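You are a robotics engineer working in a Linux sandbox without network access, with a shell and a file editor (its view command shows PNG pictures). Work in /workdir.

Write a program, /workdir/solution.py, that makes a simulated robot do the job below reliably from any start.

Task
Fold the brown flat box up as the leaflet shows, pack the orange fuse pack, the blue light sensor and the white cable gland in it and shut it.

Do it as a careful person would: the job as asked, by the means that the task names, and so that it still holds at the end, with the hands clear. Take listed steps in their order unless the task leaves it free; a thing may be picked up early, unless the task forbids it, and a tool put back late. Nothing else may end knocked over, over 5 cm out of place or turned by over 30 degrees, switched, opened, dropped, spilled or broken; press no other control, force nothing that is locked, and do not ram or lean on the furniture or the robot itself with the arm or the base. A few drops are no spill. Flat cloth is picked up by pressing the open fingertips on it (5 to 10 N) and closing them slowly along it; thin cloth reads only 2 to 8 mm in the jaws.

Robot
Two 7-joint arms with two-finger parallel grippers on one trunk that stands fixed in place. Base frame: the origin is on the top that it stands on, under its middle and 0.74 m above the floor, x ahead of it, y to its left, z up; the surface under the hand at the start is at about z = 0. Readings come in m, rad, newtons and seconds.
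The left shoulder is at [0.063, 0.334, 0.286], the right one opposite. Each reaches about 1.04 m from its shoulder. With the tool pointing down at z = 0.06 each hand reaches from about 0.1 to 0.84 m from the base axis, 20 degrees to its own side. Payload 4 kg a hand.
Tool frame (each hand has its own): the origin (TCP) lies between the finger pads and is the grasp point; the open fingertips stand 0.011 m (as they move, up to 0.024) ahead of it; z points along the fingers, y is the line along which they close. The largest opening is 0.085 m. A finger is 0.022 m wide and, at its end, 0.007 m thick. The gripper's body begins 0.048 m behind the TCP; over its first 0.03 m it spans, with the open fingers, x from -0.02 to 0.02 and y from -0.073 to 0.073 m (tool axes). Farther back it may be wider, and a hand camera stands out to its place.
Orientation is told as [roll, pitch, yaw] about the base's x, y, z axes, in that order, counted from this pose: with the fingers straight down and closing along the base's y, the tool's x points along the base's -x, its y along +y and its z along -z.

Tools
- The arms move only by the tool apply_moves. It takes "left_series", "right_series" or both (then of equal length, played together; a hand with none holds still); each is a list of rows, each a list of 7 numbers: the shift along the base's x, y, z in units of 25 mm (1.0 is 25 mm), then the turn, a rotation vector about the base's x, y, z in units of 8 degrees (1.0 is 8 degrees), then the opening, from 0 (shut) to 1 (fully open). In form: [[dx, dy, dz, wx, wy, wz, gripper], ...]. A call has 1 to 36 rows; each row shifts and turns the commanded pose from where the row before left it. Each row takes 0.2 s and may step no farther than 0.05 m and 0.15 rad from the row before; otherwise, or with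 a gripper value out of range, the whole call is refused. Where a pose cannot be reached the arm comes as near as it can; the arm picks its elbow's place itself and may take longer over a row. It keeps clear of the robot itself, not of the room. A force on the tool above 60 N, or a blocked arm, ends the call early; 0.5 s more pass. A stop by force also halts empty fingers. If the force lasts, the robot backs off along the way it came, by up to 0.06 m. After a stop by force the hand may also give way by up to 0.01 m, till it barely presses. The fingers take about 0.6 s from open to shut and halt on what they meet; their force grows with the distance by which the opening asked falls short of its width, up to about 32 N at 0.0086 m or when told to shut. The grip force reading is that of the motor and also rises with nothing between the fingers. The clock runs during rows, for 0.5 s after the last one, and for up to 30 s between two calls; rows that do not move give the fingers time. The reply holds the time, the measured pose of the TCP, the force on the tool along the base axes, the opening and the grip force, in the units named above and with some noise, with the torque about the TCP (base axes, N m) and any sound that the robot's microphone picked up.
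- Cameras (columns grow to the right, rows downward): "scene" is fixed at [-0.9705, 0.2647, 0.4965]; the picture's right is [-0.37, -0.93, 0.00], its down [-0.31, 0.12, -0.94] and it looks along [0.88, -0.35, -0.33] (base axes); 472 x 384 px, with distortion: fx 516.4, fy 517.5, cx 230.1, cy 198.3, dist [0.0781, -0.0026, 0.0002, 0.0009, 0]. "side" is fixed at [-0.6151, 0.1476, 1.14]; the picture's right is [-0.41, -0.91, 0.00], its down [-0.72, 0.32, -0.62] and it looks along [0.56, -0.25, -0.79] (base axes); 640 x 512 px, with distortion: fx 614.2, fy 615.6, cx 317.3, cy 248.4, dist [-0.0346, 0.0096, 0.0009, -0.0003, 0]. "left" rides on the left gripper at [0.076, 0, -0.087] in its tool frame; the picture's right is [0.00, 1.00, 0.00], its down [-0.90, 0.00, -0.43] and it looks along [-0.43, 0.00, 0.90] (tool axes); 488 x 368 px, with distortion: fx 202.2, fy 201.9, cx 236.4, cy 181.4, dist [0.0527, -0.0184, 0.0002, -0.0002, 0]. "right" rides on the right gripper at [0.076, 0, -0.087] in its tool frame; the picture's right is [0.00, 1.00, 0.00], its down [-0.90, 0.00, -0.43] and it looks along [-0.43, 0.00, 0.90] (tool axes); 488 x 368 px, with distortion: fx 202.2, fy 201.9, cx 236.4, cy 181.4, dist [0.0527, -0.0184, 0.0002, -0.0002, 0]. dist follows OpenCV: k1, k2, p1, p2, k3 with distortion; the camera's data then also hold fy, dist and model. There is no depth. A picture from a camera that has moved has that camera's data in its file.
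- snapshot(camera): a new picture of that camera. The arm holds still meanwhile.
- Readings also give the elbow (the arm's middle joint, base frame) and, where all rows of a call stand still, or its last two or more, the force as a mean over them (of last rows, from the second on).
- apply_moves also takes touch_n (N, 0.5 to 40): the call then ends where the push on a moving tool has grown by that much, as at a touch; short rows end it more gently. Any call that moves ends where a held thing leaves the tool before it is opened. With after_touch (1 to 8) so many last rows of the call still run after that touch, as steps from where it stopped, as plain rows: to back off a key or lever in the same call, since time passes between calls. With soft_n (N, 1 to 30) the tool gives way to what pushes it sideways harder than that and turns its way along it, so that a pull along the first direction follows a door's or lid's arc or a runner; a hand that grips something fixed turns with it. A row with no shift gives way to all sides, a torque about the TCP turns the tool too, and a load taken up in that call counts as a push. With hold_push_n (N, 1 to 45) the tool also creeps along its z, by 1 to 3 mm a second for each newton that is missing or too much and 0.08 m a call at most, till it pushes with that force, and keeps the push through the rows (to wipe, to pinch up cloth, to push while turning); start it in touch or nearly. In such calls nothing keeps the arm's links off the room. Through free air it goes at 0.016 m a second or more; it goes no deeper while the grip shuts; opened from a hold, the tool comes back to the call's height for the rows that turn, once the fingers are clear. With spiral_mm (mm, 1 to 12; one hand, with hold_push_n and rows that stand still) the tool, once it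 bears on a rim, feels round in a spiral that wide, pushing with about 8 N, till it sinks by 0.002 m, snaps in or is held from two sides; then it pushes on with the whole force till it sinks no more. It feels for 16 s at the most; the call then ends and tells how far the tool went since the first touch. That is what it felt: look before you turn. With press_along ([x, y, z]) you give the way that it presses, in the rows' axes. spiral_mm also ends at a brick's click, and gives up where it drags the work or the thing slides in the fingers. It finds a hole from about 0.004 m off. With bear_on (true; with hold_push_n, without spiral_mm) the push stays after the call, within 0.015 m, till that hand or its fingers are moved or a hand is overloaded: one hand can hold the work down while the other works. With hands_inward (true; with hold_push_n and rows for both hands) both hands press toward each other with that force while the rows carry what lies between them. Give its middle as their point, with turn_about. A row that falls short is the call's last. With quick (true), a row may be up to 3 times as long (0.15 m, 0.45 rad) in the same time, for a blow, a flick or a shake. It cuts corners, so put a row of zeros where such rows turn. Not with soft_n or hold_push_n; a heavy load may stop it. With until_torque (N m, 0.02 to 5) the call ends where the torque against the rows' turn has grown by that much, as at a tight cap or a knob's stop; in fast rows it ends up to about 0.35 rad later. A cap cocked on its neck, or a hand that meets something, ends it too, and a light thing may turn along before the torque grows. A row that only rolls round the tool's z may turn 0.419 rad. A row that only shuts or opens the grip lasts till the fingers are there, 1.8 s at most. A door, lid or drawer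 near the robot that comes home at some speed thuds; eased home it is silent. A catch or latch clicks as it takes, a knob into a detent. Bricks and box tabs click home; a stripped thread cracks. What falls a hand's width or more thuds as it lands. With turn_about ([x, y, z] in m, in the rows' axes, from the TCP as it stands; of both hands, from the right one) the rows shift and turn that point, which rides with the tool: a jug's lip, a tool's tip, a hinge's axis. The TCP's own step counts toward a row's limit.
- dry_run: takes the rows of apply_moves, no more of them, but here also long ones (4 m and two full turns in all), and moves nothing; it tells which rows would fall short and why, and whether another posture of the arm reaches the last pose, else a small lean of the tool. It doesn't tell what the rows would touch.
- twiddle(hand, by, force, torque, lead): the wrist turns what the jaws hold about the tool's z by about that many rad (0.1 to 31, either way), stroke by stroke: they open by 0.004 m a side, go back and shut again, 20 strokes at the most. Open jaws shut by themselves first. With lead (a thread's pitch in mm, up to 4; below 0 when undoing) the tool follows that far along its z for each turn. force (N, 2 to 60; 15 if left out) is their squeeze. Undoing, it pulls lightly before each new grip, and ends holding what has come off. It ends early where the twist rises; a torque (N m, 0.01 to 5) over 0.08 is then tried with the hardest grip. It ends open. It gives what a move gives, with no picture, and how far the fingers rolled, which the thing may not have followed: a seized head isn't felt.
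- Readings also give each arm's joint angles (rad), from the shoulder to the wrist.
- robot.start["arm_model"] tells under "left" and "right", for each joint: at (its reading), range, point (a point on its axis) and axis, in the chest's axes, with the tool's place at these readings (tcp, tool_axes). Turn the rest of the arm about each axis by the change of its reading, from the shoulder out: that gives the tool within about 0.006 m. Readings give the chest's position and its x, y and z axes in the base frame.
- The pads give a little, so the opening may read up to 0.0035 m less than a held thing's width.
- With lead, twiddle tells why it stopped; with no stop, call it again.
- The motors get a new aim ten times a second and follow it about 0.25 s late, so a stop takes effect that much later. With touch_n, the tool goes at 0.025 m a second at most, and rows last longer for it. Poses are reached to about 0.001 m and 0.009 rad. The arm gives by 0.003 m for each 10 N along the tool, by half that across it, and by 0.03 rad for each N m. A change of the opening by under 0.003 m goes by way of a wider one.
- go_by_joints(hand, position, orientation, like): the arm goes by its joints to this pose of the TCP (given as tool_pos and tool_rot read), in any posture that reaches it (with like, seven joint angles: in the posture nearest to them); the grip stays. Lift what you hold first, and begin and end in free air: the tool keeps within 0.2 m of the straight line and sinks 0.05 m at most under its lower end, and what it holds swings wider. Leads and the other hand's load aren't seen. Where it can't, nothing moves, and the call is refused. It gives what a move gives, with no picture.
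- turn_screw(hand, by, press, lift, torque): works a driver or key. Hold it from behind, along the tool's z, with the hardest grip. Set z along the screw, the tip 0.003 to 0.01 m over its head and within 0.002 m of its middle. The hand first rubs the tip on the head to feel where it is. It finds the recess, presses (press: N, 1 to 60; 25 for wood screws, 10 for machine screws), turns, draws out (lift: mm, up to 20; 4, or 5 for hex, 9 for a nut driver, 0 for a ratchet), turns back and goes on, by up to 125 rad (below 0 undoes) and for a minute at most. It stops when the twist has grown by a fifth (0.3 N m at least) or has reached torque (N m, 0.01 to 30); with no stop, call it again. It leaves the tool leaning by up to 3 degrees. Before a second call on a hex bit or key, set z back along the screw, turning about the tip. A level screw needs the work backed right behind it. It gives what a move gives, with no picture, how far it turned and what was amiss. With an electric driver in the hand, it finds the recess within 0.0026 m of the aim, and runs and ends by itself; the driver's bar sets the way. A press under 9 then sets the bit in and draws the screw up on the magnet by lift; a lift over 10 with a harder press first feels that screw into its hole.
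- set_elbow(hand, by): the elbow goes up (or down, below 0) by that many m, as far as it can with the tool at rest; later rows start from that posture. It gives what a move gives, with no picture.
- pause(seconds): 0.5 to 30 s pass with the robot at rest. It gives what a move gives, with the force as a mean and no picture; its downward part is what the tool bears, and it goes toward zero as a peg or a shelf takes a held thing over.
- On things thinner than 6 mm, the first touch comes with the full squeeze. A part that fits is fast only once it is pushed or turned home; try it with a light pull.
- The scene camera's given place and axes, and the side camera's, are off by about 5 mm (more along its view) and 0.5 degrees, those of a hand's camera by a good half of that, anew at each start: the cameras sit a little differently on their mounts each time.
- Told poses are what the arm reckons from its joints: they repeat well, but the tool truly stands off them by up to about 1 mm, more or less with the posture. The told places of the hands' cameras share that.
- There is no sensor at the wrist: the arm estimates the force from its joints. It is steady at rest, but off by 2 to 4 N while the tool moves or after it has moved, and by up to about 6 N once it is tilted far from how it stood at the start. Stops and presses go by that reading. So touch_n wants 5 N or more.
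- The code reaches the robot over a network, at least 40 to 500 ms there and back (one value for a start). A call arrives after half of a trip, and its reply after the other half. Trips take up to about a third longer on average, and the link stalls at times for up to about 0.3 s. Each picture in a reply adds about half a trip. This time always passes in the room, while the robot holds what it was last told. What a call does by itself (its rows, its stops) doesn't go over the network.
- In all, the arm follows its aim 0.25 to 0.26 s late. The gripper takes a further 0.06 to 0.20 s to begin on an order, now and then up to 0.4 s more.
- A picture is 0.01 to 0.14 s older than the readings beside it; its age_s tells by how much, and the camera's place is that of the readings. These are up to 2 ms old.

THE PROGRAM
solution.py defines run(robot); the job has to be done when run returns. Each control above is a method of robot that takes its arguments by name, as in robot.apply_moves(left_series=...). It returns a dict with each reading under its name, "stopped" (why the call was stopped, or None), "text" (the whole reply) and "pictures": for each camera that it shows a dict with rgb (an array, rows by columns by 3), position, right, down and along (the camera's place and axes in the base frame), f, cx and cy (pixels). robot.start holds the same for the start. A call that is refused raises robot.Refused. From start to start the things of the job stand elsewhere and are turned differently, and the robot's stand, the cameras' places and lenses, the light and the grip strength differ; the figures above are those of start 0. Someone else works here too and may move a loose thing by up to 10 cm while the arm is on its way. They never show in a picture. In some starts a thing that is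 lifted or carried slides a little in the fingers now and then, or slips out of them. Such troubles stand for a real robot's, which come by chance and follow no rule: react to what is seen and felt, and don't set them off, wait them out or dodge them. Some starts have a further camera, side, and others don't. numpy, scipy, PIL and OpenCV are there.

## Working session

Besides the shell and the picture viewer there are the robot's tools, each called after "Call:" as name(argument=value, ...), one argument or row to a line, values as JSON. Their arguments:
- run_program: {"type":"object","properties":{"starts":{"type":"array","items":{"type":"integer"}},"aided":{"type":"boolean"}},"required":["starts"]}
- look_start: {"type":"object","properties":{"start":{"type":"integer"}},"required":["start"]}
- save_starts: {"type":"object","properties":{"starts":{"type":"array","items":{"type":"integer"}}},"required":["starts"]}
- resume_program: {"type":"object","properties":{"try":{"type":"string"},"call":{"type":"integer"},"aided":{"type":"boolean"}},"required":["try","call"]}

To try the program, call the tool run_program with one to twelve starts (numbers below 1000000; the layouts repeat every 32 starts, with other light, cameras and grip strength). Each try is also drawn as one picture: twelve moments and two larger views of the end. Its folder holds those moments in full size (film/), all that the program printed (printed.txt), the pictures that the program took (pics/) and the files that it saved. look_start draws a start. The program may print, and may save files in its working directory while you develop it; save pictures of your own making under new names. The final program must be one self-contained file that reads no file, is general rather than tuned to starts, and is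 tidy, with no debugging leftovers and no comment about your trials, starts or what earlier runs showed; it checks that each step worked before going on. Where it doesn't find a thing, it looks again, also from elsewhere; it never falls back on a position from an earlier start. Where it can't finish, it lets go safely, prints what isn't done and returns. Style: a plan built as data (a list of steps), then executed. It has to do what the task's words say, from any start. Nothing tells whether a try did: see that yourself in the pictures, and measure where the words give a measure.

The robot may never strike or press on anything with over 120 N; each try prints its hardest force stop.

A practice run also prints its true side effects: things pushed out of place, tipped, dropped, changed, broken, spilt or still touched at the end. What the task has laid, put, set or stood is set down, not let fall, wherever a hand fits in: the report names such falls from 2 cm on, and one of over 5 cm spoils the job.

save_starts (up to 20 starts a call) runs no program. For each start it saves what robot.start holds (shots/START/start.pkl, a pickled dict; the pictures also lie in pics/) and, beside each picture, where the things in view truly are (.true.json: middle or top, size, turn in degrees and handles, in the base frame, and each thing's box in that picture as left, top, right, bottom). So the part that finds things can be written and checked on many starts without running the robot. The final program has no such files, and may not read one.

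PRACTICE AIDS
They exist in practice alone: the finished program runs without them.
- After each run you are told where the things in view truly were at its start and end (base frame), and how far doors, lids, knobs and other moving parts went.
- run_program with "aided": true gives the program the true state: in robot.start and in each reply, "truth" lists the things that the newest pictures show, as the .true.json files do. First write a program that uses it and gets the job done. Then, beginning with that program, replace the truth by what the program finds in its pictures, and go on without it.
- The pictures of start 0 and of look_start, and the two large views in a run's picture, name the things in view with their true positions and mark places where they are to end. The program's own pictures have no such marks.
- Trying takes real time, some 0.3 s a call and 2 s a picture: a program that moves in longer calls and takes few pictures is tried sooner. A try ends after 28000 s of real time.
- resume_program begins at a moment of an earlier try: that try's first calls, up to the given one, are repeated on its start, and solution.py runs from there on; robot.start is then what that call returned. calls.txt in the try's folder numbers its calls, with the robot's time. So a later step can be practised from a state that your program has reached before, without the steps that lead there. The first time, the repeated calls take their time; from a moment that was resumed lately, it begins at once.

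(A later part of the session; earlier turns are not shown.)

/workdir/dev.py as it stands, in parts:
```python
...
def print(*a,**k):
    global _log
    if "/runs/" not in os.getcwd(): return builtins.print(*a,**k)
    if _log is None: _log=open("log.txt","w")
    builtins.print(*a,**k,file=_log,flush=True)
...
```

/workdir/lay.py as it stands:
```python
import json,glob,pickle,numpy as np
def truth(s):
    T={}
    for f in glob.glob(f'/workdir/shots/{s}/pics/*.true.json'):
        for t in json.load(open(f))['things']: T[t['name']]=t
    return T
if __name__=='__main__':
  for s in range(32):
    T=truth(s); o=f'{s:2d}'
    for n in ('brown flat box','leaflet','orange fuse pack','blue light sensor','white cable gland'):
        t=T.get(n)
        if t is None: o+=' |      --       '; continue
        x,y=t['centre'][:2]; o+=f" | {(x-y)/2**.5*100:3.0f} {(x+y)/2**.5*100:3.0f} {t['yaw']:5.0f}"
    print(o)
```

```bash
cd /workdir && sed -n 5,100p src/3_vision.py; sed -n 357,372p src/3_vision.py; ./seg 057_start22 5 70 150 | sed "s/'z'.*//" | sed -n 41,58p; python -c "
from PIL import Image
a=[Image.open('runs/057_start22/pics/%s.png'%n) for n in ('118_right',)]
import glob
fs=sorted(glob.glob('runs/057_start22/pics/1[12]*_right.png')); print(fs)
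im=Image.new('RGB',(976,368))
for i,f in enumerate(fs[1:3]): im.paste(Image.open(f),(488*i,0))
im.save('tmp.png')"
```

```text
class Camera:
    """What is learnt about one camera: its colour cast and how it really sits on its mount."""

    def __init__(self, name, picture):
        self.on_hand = name in HANDS
        self.mount = np.zeros(6)
        self.mount_doubt = np.repeat([3.0, 0.3] if self.on_hand else [6.0, 0.5], 3)
        rgb = picture["rgb"] + 4.0
        warmth, bright = np.log(rgb[..., 0] / rgb[..., 2]), rgb.mean(2)
        self.cast = np.median(warmth[(bright > 50) & (bright < 200) & (np.abs(warmth) < 0.27)])


class View:
    """A picture with its geometry, its colours and the places in it that the robot may cover."""

    def __init__(self, camera, picture, robot_balls):
        self.camera = camera
        self.told = 1000 * np.array(picture["position"]), np.array([picture[k] for k in ("right", "down", "along")])
        self.focal = np.array([picture["f"], picture.get("fy", picture["f"])])
        self.centre = np.array([picture["cx"], picture["cy"]])
        self.dist = np.array(picture.get("dist", np.zeros(5)), float)
        self.rgb = picture["rgb"].astype(np.float32) + 4
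        soft = cv2.GaussianBlur(self.rgb, (0, 0), 0.7)
        self.warmth = np.log(soft[..., 0] / soft[..., 2]) - np.float32(camera.cast)
        self.shade = np.log(soft.mean(2))
        self.robot = self.mask(*robot_balls)
        self.clear = (~self.robot).astype(np.float32)
        brown = np.clip((self.warmth - 0.24) / 0.1, -1, 1) * ((self.warmth < 0.95) & (soft[..., 0] > 24))
        self.card = self.brown = np.where(self.robot, 0, brown).astype(np.float32)

    def frame(self):
        origin, axes = self.told
        mount = self.camera.mount
        return origin + mount[:3] @ axes, cv2.Rodrigues(np.radians(mount[3:]))[0] @ axes

    def project(self, points):
        """Pixels of points; those behind the camera come out far off the picture."""
        origin, axes = self.frame()
        seen = (points - origin) @ axes.T
        x, y = np.moveaxis(seen[..., :2] / np.maximum(seen[..., 2:], 1e-3), -1, 0)
        k1, k2, p1, p2, k3 = self.dist
        r2 = np.minimum(x * x + y * y, 3)
        gain = 1 + r2 * (k1 + r2 * (k2 + r2 * k3))
        bent = np.stack([x * gain + p2 * r2 + 2 * x * (p1 * y + p2 * x) * (r2 < 3),
                         y * gain + p1 * r2 + 2 * y * (p1 * y + p2 * x) * (r2 < 3)], -1)
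        return np.clip(np.where(seen[..., 2:] > 1e-3, bent * self.focal + self.centre, -9000), -9000, 9000)

    def rays(self, pixels):
        flat = ((pixels - self.centre) / self.focal).reshape(-1, 1, 2)
        xy = cv2.undistortPoints(flat, np.eye(3), self.dist)[:, 0]
        return unit(np.c_[xy, np.ones(len(xy))]) @ self.frame()[1]

    def on_level(self, pixels, height):
        """Where pixels' rays meet a level plane."""
        origin, rays = self.frame()[0], self.rays(pixels)
        return origin + rays * (height - origin[2]) / np.minimum(rays[:, 2:], -1e-6)

    def read(self, image, pixels):
        """Values of an image at pixels (..., 2), zero outside it."""
        flat = pixels.reshape(-1, 2).astype(np.float32)
        rows = np.pad(flat, ((0, 1024 - len(flat) % 1024), (0, 0))).reshape(-1, 1024, 2)
        values = cv2.remap(image, rows, None, cv2.INTER_LINEAR).reshape(-1, *image.shape[2:])
        return values[:len(flat)].reshape(pixels.shape[:-1] + image.shape[2:])

    def hull(self, points):
        """The pixels that a convex body covers."""
        origin, axes = self.frame()
        points = np.vstack([points, *[np.linspace(a, b, 9) for a, b in itertools.combinations(points, 2)]])
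        points = points[(points - origin) @ axes[2] > 10]
        image = np.zeros(self.shade.shape, np.uint8)
        if len(points) > 2:
            cv2.fillConvexPoly(image, cv2.convexHull(self.project(points).astype(np.int32)), 1)
        return image > 0

    def mask(self, centres, radii):
        """The pixels that balls cover."""
        origin, axes = self.frame()
        image = np.zeros(self.shade.shape, np.uint8)
        ring = np.radians(np.arange(0, 360, 30))[:, None]
        for centre, radius in zip(centres, radii):
            way, far = unit(centre - origin), norm(centre - origin)
            if far > 1.3 * radius and way @ axes[2] > 0.3:
                across = unit(np.cross(way, axes[0] + 0.01))
                edge = np.cos(ring) * across + np.sin(ring) * np.cross(way, across)
                points = centre + edge * radius / np.sqrt(1 - (radius / far) ** 2)
                cv2.fillConvexPoly(image, cv2.convexHull(self.project(points).astype(np.int32)), 1)
        return image > 0

    def ignore_leaflet(self, place):
        """The drawings on the leaflet are as brown as the box."""
        self.leaflet = np.zeros_like(self.robot)
        if place is not None:
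            self.leaflet = self.hull(to_world(place, (LEAFLET - [0, 0, 130]) * 1.06 + [0, 0, 130]))
        self.card = np.where(self.leaflet, np.minimum(self.brown, 0), self.brown)


class Find(NamedTuple):
    place: np.ndarray
    doubt: float


def part_pixels(view, name):
    """The pixels that may belong to a part, and a measure by which it stands out from what is round it."""
    if "blue" in name:
        return (view.warmth < -0.3) & (view.shade > np.log(24)), -view.warmth
    if "orange" in name:
        return (view.warmth > 0.86) & (view.rgb[..., 0] > 48), view.warmth
    blue = cv2.GaussianBlur(view.rgb[..., 2], (0, 0), 0.7)
    ground = np.maximum(cv2.medianBlur(blue.clip(0, 255).astype(np.uint8), 61), 0.9 * np.median(blue[~view.robot]))
    return (blue > 1.25 * ground) & (np.abs(view.warmth - 0.03) < 0.2), np.log(blue) - np.minimum(view.warmth + 0.2, 0) * 9


 #521 t1147 (lF[ 1 4 25]) r[ 3.7 -218.6 33.4] w0 F[1 0 1] wt=12 iw=1
 #522 t1149 (lF[ 1 4 25]) r[ 2.6 -202.9 4.1] w0 F[ 1 -1 0]
 #523 t1157 (lF[ 1 4 25]) r[ 0.5 -91.6 97.2] w0 F[-1 -1 1]
 #524 t1158 (lF[ 1 4 25]) r[ -0.5 -77 95.5] w0 F[ 1 -1 0]
 #525 t1161 pause (lF[ 1 4 25])
 #526 t1169 (lF[ 1 4 26]) r[ 1.3 -79.6 57.8] w0 F[0 0 0]
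 #527 t1170 (lF[ 1 4 26]) r[ 0.9 -80.7 51.1] w0 F[-0 -0 3]
 #528 t1173 pause (lF[ 1 3 26])
 #529 t1176 (lF[ 1 3 26]) r[ 0.3 -60.9 50.3] w0 F[-1 -1 2]
 #530 t1177 (lF[ 1 3 26]) r[ 0.4 -59.5 44.9] w0 F[0 1 2] Y=-4
 #531 t1178 (lF[ 1 3 26]) r[ 0.7 -58.8 40.1] w0 F[-1 1 2]
 #532 t1179 (lF[ 1 3 26]) r[ 0.8 -59 34 ] w0 F[-0 -0 2]
 #533 t1180 (lF[ 1 3 26]) r[ 0.6 -58.9 29.5] w0 F[-0 0 1]
 #534 t1182 (lF[ 1 3 26]) r[ 0.8 -58.8 23.5] w0 F[1 0 2]
 #535 t1183 (lF[ 1 3 26]) r[ 1.5 -58.1 18.7] w0 F[ 0 -1 0]
 #536 t1184 (lF[ 2 3 26]) r[ 1 -58.3 12.6] w0 F[-1 -0 1]
>> crease the front wall: the hand finds nothing firm to press on
 #537 t1187 l[ 20.6 27.7 125 ] w0 F[-0 -1 -1] Y=0
['runs/057_start22/pics/111_right.png', 'runs/057_start22/pics/118_right.png', 'runs/057_start22/pics/125_right.png']
```

View /workdir/tmp.png

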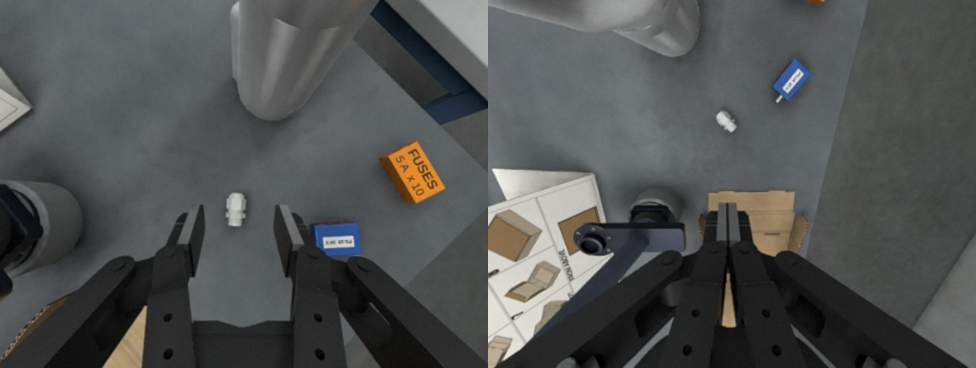

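```bash
cd /workdir && cat t5.py; grep -E "^==|>>|part " runs/057_start8/log.txt | cut -c1-130 | uniq | head -50; ./seg 057_start8 0 400 170 | grep -B14 -A3 "was blocked" | sed "s/'z'.*//" | head -24; cat fake.py
```

```text
import pickle,sys,glob
from devjob import *
def load(run,call):
    S=pickle.load(open(glob.glob(f'/workdir/runs/{run}/st/{call}.pkl')[0],'rb'))
    job=Job.__new__(Job); job.__dict__.update(S['job']); job.arms=Arms.__new__(Arms); job.arms.__dict__.update(S['arms']); return job
if __name__=='__main__':
    job=load('050_start20',311); roles=back_wall_roles(); c=job.choose(roles,job.place)
    dome = grid((-60, 60), (-110, 0, 110, 220), (80,))
    work=joined([t.swept for t in c.trials]+[dots(to_world([job.place], dome), 105)])
    a=job.airspace('left'); q=job.arms.joints()['left']; print(q.round(2),a.freedom(q[None]),job.room.ease('left',q[None],0),job.arms.balls('left').gap(work),job.arms.balls('left').gap(job.arms.balls('right')))
    p=a.postures_near(np.tile(q,(3000,1))); print(len(p)); g=body_balls('left',p,0).gap(work); p=p[g>45]; print(len(p),np.sort(norm(p-q))[:8])
    for goal in p[np.argsort(norm(p-q))[:8]]: print(a.route(q,goal) is not None, a.freedom(np.linspace(q,goal,12)))
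  part orange fuse pack err [-0.1  0.2 -0.5] doubt 7.2
  part blue light sensor err [-3.6 -5.   0.2] doubt 6.9
  part white cable gland err [-3.3 -2.2 -1.7] doubt 5.0
== 0 fold the sides up call 32 t84 wall 123
  part orange fuse pack err [ 1.5  2.  -0.3] doubt 3.6
>> moving the orange fuse pack: stopped in row 10 (right hand): the held thing left the tool; the commanded pose is now the measur
  part orange fuse pack err [-1.1  0.3 -0.3] doubt 2.6
  part orange fuse pack err [ 0.6  2.1 -0.1] doubt 3.7
  part blue light sensor err [-2.9 -7.6  0.6] doubt 3.6
>> moving the blue light sensor: stopped in row 11 (right hand): the held thing left the tool; the commanded pose is now the measu
  part blue light sensor err [-1.5 -5.2  0.2] doubt 5.2
  part blue light sensor err [-3.2 -7.2 -0.9] doubt 3.6
  part white cable gland err [-1.8 -3.2  0.4] doubt 4.5
  part white cable gland err [-1.1  0.5 -0.3] doubt 2.3
>> fold the sides up: stopped in row 21 (right hand): the arm was blocked; the commanded pose is now the measured one
>> fold the sides up: not yet as it should be
== 1 turn the left back ear in call 178 t398 wall 682
== 2 turn the right back ear in call 199 t437 wall 761
== 3 turn the left front ear in call 238 t526 wall 920
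== 4 turn the right front ear in call 267 t584 wall 1032
== 5 crease the front wall call 304 t654 wall 1158
== 6 roll the inner wall in and lock its tabs call 342 t735 wall 1327
== 7 fold the lid's wings call 396 t820 wall 1479
== 8 fold the lid's flap call 434 t910 wall 1628
== 9 fold the back wall up call 459 t957 wall 1725
== 10 pack the orange fuse pack call 474 t990 wall 1782
  part orange fuse pack err [-1.  -1.3  0.1] doubt 2.2
>> moving the orange fuse pack: the fingers are empty
  part orange fuse pack err [-3.2  0.3  1.9] doubt 3.7
>> pack the orange fuse pack: no hand can take the orange fuse pack to its place
>> pack the orange fuse pack: not yet as it should be
>> pack the orange fuse pack: no hand can take the orange fuse pack to its place
>> pack the orange fuse pack: not yet as it should be
>> pack the orange fuse pack: no hand can take the orange fuse pack to its place
>> pack the orange fuse pack: not yet as it should be
>> pack the orange fuse pack: no hand can take the orange fuse pack to its place
>> pack the orange fuse pack: not yet as it should be
>> pack the orange fuse pack: no hand can take the orange fuse pack to its place
>> pack the orange fuse pack: not yet as it should be
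>> GAVE UP at pack the orange fuse pack
== end 10 call 525 t1097 wall 1969
 fit True n83 sh0.65 d0.8 moved [-1.4 0.9 -0.2] err [-2.7 0.4 -0.5]
 #142 t311 l[-164.4 0.8 116.4] w0 F[-1 -1 -0] r[169.6 -2.1 117.1] w0 F[1 1 2]
 #143 t312 l[-164 0.6 71.1] w0 F[ 0 -0 0] r[169.5 -2.1 71.4] w0 F[ 2 -1 1]
 #144 t315 l[-164.6 1.2 8.6] w0 F[ 1 -1 -1] r[169.9 -2.1 7.6] w0 F[1 0 0]
 #145 t317 l[-157.8 0.9 2.4] w0 F[-18 -1 -0] r[158 -4.4 1.3] w0 F[18 -1 3] X=158 Y=131
 #146 t318 l[-157.7 1.3 2.8] w0 F[-25 -0 1] r[158 -4.4 1.4] w0 F[26 0 4] ls=3
 #147 t322 l[-145.9 1.1 33.8] w0 F[-21 0 12] r[148.3 -3.4 30.4] w0 F[26 0 8] ls=42 rs=35 rbe=-3
 #148 t324 pause (lF[-21 0 12]) (rF[26 1 8])
 #149 t326 l[-168.7 1.3 31.6] w0 F[ 1 -0 2] r[167.6 -1.5 31.5] w0 F[1 1 1] ls=20 rs=16 Y=133
 #150 t328 l[-154.9 1.2 4.4] w0 F[-8 -1 2] r[156.7 -1.7 2.9] w0 F[ 7 -1 1] rbe=-1 X=160
 #151 t333 l[-81.8 0.6 22.8] w0 F[-17 -2 27] ls=142 lfe=-7 lbe=-7
 #152 t339 pause (lF[-10 -2 17]) ls=151 lfe=-37 lbe=-37
 #153 t341 l[-118.2 -0.3 31.5] w0 F[-0 -1 0] ls=87 lfe=-15 lbe=-16 X=164
 #154 t342 l[-108.4 -0.3 4.1] w0 F[-7 -1 -0] ls=95 X=159
 #155 t347 r[151.6 -2.1 22.4] w0 F[ 5 -1 -0] !! stopped in row 21 (right hand): the arm was blocked; the commanded pose is now the measured one rs=33 X=171 Y=131 tilt=2
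>> fold the sides up: stopped in row 21 (right hand): the arm was blocked; the commanded pose is now the measured one
 #156 t350 l[-102 -1.6 125.8] w0 F[-0 -0 -0] ls=87 rs=20 X=176 Y=129 tilt=0
 #157 t353 r[153.7 -7.3 125.6] w0 F[ 2 -1 -2]
 hinges {'ls': (83, 86.8), 'rs': (22, 19.5)} lead 3800
"""kinematic stand-in for the robot: tests the planner on all layouts"""
import sys,time,pickle,traceback
import main; from main import *
from lay import truth
np.set_printoptions(precision=0,suppress=True,linewidth=200)
ST=np.array([[1,-1],[1,1]])/2**.5
def st(p): return np.r_[ST@p[:2],wrap(p[2])]
def pl(t): return np.array([1000*t['centre'][0],1000*t['centre'][1],t['yaw']])
class Fake:
    class Refused(Exception): pass
    def __init__(s,n):
        s.start=pickle.load(open(f'shots/{n}/start.pkl','rb')); s.q={h:np.array(s.start[h+'_joint angles']) for h in HANDS}
        s.w={h:85. for h in HANDS}; s.cmd={h:links(h,s.q[h])[2:4] for h in HANDS}; s.t=0; s.held=0; s.worst={}; s.job=None
        s.start={**s.start,**s.read()}
    def read(s):
        r={'stopped':None,'text':'','clock':s.t}
        for h in HANDS:
            p,R=s.cmd[h]; r.update({h+'_tool_pos':p/1000,h+'_tool_rot':Rotation.from_matrix(R@TOOL_DOWN).as_euler('xyz'),h+'_gripper_width':max(s.w[h],s.held)/1000,h+'_wrist_force':[0,0,0],h+'_joint angles':s.q[h]})
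        return r
    def watch(s,h):
        b=body_balls(h,s.q[h],s.w[h]); o=OTHER[h]
        for k,v in (('joint',100*np.minimum(s.q[h]-JOINT_LOW,JOINT_HIGH-s.q[h]).min()),('room',s.job.room.gap(b)+s.job.room.doubt),('arms',b.gap(body_balls(o,s.q[o],s.w[o])))):
            s.worst[k]=round(min(s.worst.get(k,99),v))
    def apply_moves(s,**k):
        for h in HANDS:
            for row in k.get(h+'_series',[]):
                assert norm(np.array(row[:3]))<=2 and norm(np.array(row[3:6]))*8<=8.59
                p,R=s.cmd[h]; s.cmd[h]=p+25*np.array(row[:3]),cv2.Rodrigues(np.radians(8*np.array(row[3:6])))[0]@R; s.w[h]=85*row[6]
                for _ in range(2): s.q[h]=follow(h,s.q[h],*s.cmd[h],1)
            s.watch(h)
        s.t+=0.8+0.2*len(next(v for v in k.values() if isinstance(v,list))); return s.read()
    def pause(s,seconds): s.t+=seconds+.3; return s.read()
    def go_by_joints(s,hand,position,orientation,like):
        s.t+=1.5+np.abs(s.q[hand]-like).max(); s.q[hand]=np.array(like); s.cmd[hand]=links(hand,s.q[hand])[2:4]; s.watch(hand); return s.read()
Worker.press=lambda s,n:None
ROOMS=pickle.load(open('rooms.pkl','rb'))
class FJob(Job):
    def view(s,*a): return None
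    def glance(s,h): s.robot.t+=.5*len(h); return True
    def note_parts(s,v,names,*a): return {n:1 for n in names}
    def check(s,folds):
        if s.acted: s.angles={**s.angles,**{n:a[1] for n,a in folds.items()}}
        ok,s.acted=s.acted,False; return ok
    acted=False
    def survey(s):
        R=ROOMS[s.n]; s.robot.job=s; s.place=R['box']; s.room.leaflet=R['leaflet']; s.room.bench=R['bench']; s.parts=dict(R['parts']); s.room.doubt=12
    def shift_part(s,name,target,boxed=False):
        s.robot.held=PARTS[name].size[1]; a=s.parts[name]; h=super().shift_part(name,target,boxed); s.robot.held=0; s.arms.readings=s.robot.read()
        if not boxed: s.say('   park',name,st(a),st(s.parts[name]),h); s.count['park']+=1
        return h
    def begin(s,roles,path=()):
        w=super().begin(roles,path); c=s.last
        if len(path): s.count['slide']+=1
        else: s.acted=True
        s.say('   ', 'slide to '+str(st(path[-1])) if len(path) else 'at '+str(st(s.place)),f'ease {c.ease:.2f}',[(t.hand[0],t.role.styles.index(t.style),round(t.cost,2)) for t in c.trials]); 
        if not len(path): s.count['ease']=round(min(s.count['ease'],c.ease),2)
        return w
    def bring(s,c,*a):
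        s.last=c; ok=super().bring(c,*a); s.arms.clicks=2
        if not ok: s.count['nobring']=s.count.get('nobring',0)+1; s.say('    no way')
        return ok
def trial(n,verbose):
    r=Fake(n); job=FJob(r); job.n=n; job.count=dict(park=0,slide=0,ease=1); job.say=(lambda *a:print(*a,flush=True)) if verbose else lambda *a:None
    main.print=job.say; job.survey(); steps=list(PLAN); t0=time.time()
    while steps:
        job.say(steps[0].name,f't={r.t:.0f} cpu={time.time()-t0:.0f}')
        if not carry_out(job,steps): break
        steps.pop(0)
    print(n,'OK' if not steps else 'FAIL '+steps[0].name,job.count,r.worst,f't={r.t:.0f} cpu={time.time()-t0:.0f}',flush=True)
if __name__=='__main__':
    v=sys.argv[1]=='-v'
    for n in sys.argv[1+v:]:
        try: trial(int(n),v)
        except Exception: print(n,'CRASH',traceback.format_exc())
```

```bash
cd /workdir && cat ep.py | head -40; grep -ho "heard: [a-z, ]*" runs/05*/log.txt | sort | uniq -c; grep -n -A8 "#264" runs/057_start2/log.txt | cut -c1-150
```

```text
from ev import *
import time
for run in sys.argv[1:]:
    c=Rec(run); c.calibrate(); stat={n:[0,0,[]] for n in PARTS}; t0=time.time()
    for r in c.R:
        if r['carrying']: continue
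        v=c.view(r)
        for n in PARTS:
            fs=[f for f in find_part(v,n) if c.job.room.inside(f.place)>0]
            t=pl(r['truth'][n]) if n in r['truth'] else ROOMS[c.layout]['parts'][n]
            good=False
            for f in fs:
                e=df(f.place,t); e[2]=wrap(2*e[2])/2
                if norm(e[:2])>25: print('  FALSE',run,r['call'],r['name'],n,e,'doubt',round(f.doubt,1),'px',v.project(f.place[None]*[1,1,0]+Z*9)[0], n in r['fresh'])
                else:
                    good=True; loc=to_local(t,f.place*[1,1,0]); stat[n][2].append([f.doubt,abs(abs(loc[0])-6*(n[0]=='b')),abs(loc[1]),abs(e[2])])
                    if 'shift_part<'==r['why'][:11] and norm(v.project(t[None]*[1,1,0])[0]-[236,190])<45: print('  close',r['call'],n,loc[:2],round(e[2],1),'doubt',round(f.doubt,1))
            px=v.project(to_world(t,grid((-30,30),(-20,20),(10,))))
            if v.read(v.clear,px).min()>0.99:
                stat[n][0]+=1; stat[n][1]+=good
                if not good and r['step']!='shut the lid' and n in r['fresh'] and (v.frame()[0][2]/norm(v.frame()[0]-t*[1,1,0]))>0.45: print('  missed',r['call'],r['name'],n,px.mean(0),'dist',round(norm(v.frame()[0]-t*[1,1,0])))
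    for n in PARTS: print(run,n,stat[n][:2],np.percentile(stat[n][2],[50,90,100],axis=0).T.round(1).tolist())
    print('time/view',(time.time()-t0)/len(c.R))
      1 heard: click, click
      1 heard: click, click iw
     11 heard: click, click wt
      2 heard: thud
349:   #264 t572 apply  r[   2.  -110.5  124.7] w36 F[ 0.  1. -1.] fw=48 wt=57 iw=38
350-   #265 t572 snaps left
351-   #266 t572 snaps right
352-  hinges {'fw': (99, 47.7), 'wt': (133, 57.0), 'iw': (7, 38.3)} lead 264
353-  hinges {'fw': (104, 47.7), 'wt': (88, 57.0), 'iw': (52, 38.3)} lead 165
354-  fit True n206 sh0.71 d0.7 moved [ 0.5 -3.8 -0.5] err [ 26.1 -23.7   0.1]
355-  check True
356->> roll the inner wall in and lock its tabs: not yet as it should be
357-  bring ease 1.00 box [597. -43.  50.] [('r', 15, 0.02, 'z', [-0.2, 0.0, -0.98], 'x', [0.0, -1.0, 0.0])]
```

```bash
cd /workdir && wc -l src/*.py && cat build && cat devjob.py
```

```text
   235 src/1_geometry.py
   133 src/2_arms.py
   400 src/3_vision.py
   247 src/4_planner.py
   169 src/5_robot.py
   382 src/6_job.py
   474 src/7_steps.py
    76 src/8_plan.py
  2116 total
#!/bin/bash
cd /workdir; cat src/[0-9]*.py > main.py
import sys,os,time,pickle,glob,builtins,traceback,shutil
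import main; from main import *
np.set_printoptions(precision=1,suppress=True,linewidth=250)
ST=np.array([[1,-1],[1,1]])/2**.5
def st(p): return np.r_[ST@p[:2],wrap(p[2])].round()
def pl(t): return np.array([1000*t['centre'][0],1000*t['centre'][1],t['yaw']])
def df(a,b): e=a-b; e[2]=wrap(e[2]); return e
ALIAS={'lid flap':'flap','left lid wing':'left wing','right lid wing':'right wing','':'box'}
SHORT={n:''.join(w[0] for w in n.split()) if ' ' in n else n for n in PANELS}
LOG=None
def log(*a):
    global LOG
    if LOG is None: LOG=open('log.txt','w')
    builtins.print(*a,file=LOG,flush=True)
class Tap:
    """passes calls on, logs them, keeps the truth"""
    def __init__(s,r):
        s.r=r; s.start=r.start; s.Refused=r.Refused; s.n=0; s.T={}; s.fresh=set(); s.job=None; s.was={}; s.note(r.start); s.clock=0
    def note(s,o):
        t=o.get('truth') or []
        if isinstance(t,dict): t=t.get('things',t)
        s.fresh=set()
        for x in t:
            n=x['name'].replace('brown flat box','').strip(); n=ALIAS.get(n,n); s.T[n]=x; s.fresh.add(n)
    def angles(s): return {n:s.T[n]['now'] for n in PANELS if n in s.T and 'now' in s.T[n]}
    def __getattr__(s,name):
        def f(**k):
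            s.n+=1
            try: o=getattr(s.r,name)(**k)
            except s.Refused as e: log(f'   #{s.n} {name} REFUSED',e,{a:np.round(b,3).tolist() if a in('like','position','orientation') else '' for a,b in k.items()},{h:q.round(3).tolist() for h,q in s.job.arms.joints().items()}); raise
            s.note(o); j=s.job; s.clock=o.get('clock',s.clock)
            line=f'   #{s.n} t{s.clock:.0f} {name[:5]} '+k.get('camera','')
            box=pl(s.T['box']) if 'box' in s.T else j.place if j.place is not None else ORIGIN
            if name!='snapshot':
                j.arms.readings=o
                for h in HANDS:
                    F=spin(-box[2])@j.arms.force(h)
                    if h+'_series' in k or k.get('hand')==h: line+=f" {h[0]}{to_local(box,tip_of(j.arms.pose(h)))} w{j.arms.pose(h).opening:.0f} F{F.round()}"
                    elif norm(F)>8: line+=f' ({h[0]}F{F.round()})'
                odd=[l for l in o['text'].split('\n') if not l.startswith(('left_','right_','chest','clock','stops so far')) and 'joints allow' not in l]
                if odd: line+=' !! '+' | '.join(odd)[:230]
            now=s.angles()
            if 'box' in s.T: now.update(X=box[0],Y=box[1],yaw=box[2],tilt=s.T['box']['tilt'])
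            for n,a in now.items():
                if abs(a-s.was.get(n,0))>1.5: line+=f' {SHORT.get(n,n)}={a:.0f}'; s.was[n]=a
            log(line); return o
        return f
ROOMS=pickle.load(open('/workdir/rooms.pkl','rb'))
MH=main.measure_hinges
class DevJob(Job):
    cheat=()
    def view(s,name,picture=None):
        n=0 if picture else s.robot.n+1
        picture=picture or s.robot.snapshot(camera=name)['pictures'][name]
        r=s.arms.readings
        s.record.append(dict(call=n,name=name,picture={k:v for k,v in picture.items() if k!='rgb'},readings={k:v for k,v in r.items() if k not in('pictures','truth','text')},
            carrying=s.arms.carrying,truth=dict(s.robot.T),fresh=s.robot.fresh,angles=dict(s.angles),place=s.place,step=s.step,why=sys._getframe(1).f_code.co_name+'<'+sys._getframe(2).f_code.co_name+'<'+sys._getframe(3).f_code.co_name+'<'+sys._getframe(4).f_code.co_name))
        pickle.dump(s.record,open('views.pkl','wb'))
        return super().view(name,picture)
    def note_furniture(s,views):
        super().note_furniture(views); R=ROOMS[s.layout]
        log('  leaflet err',None if s.room.leaflet is None else df(s.room.leaflet,R['leaflet']),'bench err',None if s.room.bench is None else df(s.room.bench,R['bench']))
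    def note_parts(s,views,names,within=np.inf):
        was=dict(s.parts); seen=super().note_parts(views,names,within); T=s.robot.T
        for n in seen:
            if s.parts[n] is was.get(n): continue
            if n in T: e=df(s.parts[n],pl(T[n])); e[2]=wrap(2*e[2])/2; log('  part',n,'err',e,'doubt',round(seen[n],1))
            else: log('  part',n,s.parts[n],'moved',None if n not in was else round(norm((was[n]-s.parts[n])[:2])),'doubt',round(seen[n],1))
        return seen
    def survey(s):
        super().survey()
        log('  survey err',df(s.place,ROOMS[s.layout]['box']),'mounts',{n:c.mount for n,c in s.cameras.items()})
    def believe(s,fit):
        was=s.place; ok=super().believe(fit)
        log(f'  fit {ok} n{fit.found} sh{fit.share:.2f} d{fit.doubt:.1f} moved',df(fit.place,was),*(['err',df(fit.place,pl(s.robot.T['box']))] if 'box' in s.robot.T else []))
        return ok
    def check(s,folds):
        def spy(*a):
            m,lead=MH(*a); t=s.robot.angles(); log('  hinges',{SHORT[n]:(round(float(m[n])),t.get(n)) for n in m},'lead',round(lead)); return m,lead
        main.measure_hinges=spy
        ok=super().check(folds); log('  check',ok)
        return ok
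    def bring(s,c,*a):
        log(f'  bring ease {c.ease:.2f} box {st(s.place)}',[(t.hand[0],t.role.styles.index(t.style),round(float(t.cost),2),'z',(t.role.axes[t.role.styles.index(t.style),0,:,2]).round(2).tolist(),'x',(t.role.axes[t.role.styles.index(t.style),0,:,0]).round(1).tolist()) for t in c.trials])
        ok=super().bring(c,*a)
        if not ok: log('  BRING FAILED')
        return ok
def go(robot,cheat=('box','parts','room'),resume=None,steps=None):
    shutil.copy('/workdir/main.py','main_copy.py'); os.makedirs('st',exist_ok=True); t0=time.time()
    def say(*a): log('>>',*a); builtins.print(*a)
    main.print=say
    tap=Tap(robot); layout=int(os.getcwd().split('start')[-1].split('_')[0])%32
    if resume:
        if isinstance(resume,dict): resume=resume[int(os.getcwd().split('start')[-1].split('_')[0])]
        S=pickle.load(open(f'/workdir/runs/{resume[0]}/st/{resume[1]}.pkl','rb'))
        job=DevJob.__new__(DevJob); job.__dict__.update(S['job']); job.robot=tap; tap.n=resume[1]; tap.T={**S['T'],**tap.T}
        job.arms=Arms.__new__(Arms); job.arms.clicks=0; job.arms.__dict__.update(S['arms']); job.room.__dict__.setdefault('dead_ends',[]); job.__dict__.setdefault('measured',{}); job.arms.robot=tap; k=S['k']
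    else: job=DevJob(tap); k=0
    tap.job=job; job.cheat=cheat if tap.T else (); job.layout=layout; job.record=[]; job.step='survey'
    try:
        if not resume: job.survey()
        while k<(len(PLAN) if steps is None else steps):
            pickle.dump(dict(job={a:b for a,b in job.__dict__.items() if a not in('robot','arms','record')},arms={a:b for a,b in job.arms.__dict__.items() if a!='robot'},T=tap.T,k=k),open(f'st/{tap.n}.pkl','wb'))
            job.step=PLAN[k].name; log(f'== {k} {job.step} call {tap.n} t{tap.clock:.0f} wall {time.time()-t0:.0f}')
            if not carry_out(job,PLAN[k:]): say('GAVE UP at',job.step); break
            k+=1
    except Trouble as t: say('TROUBLE',t)
    except Exception: say('CRASH',traceback.format_exc())
    log(f'== end {k} call {tap.n} t{tap.clock:.0f} wall {time.time()-t0:.0f}')
```

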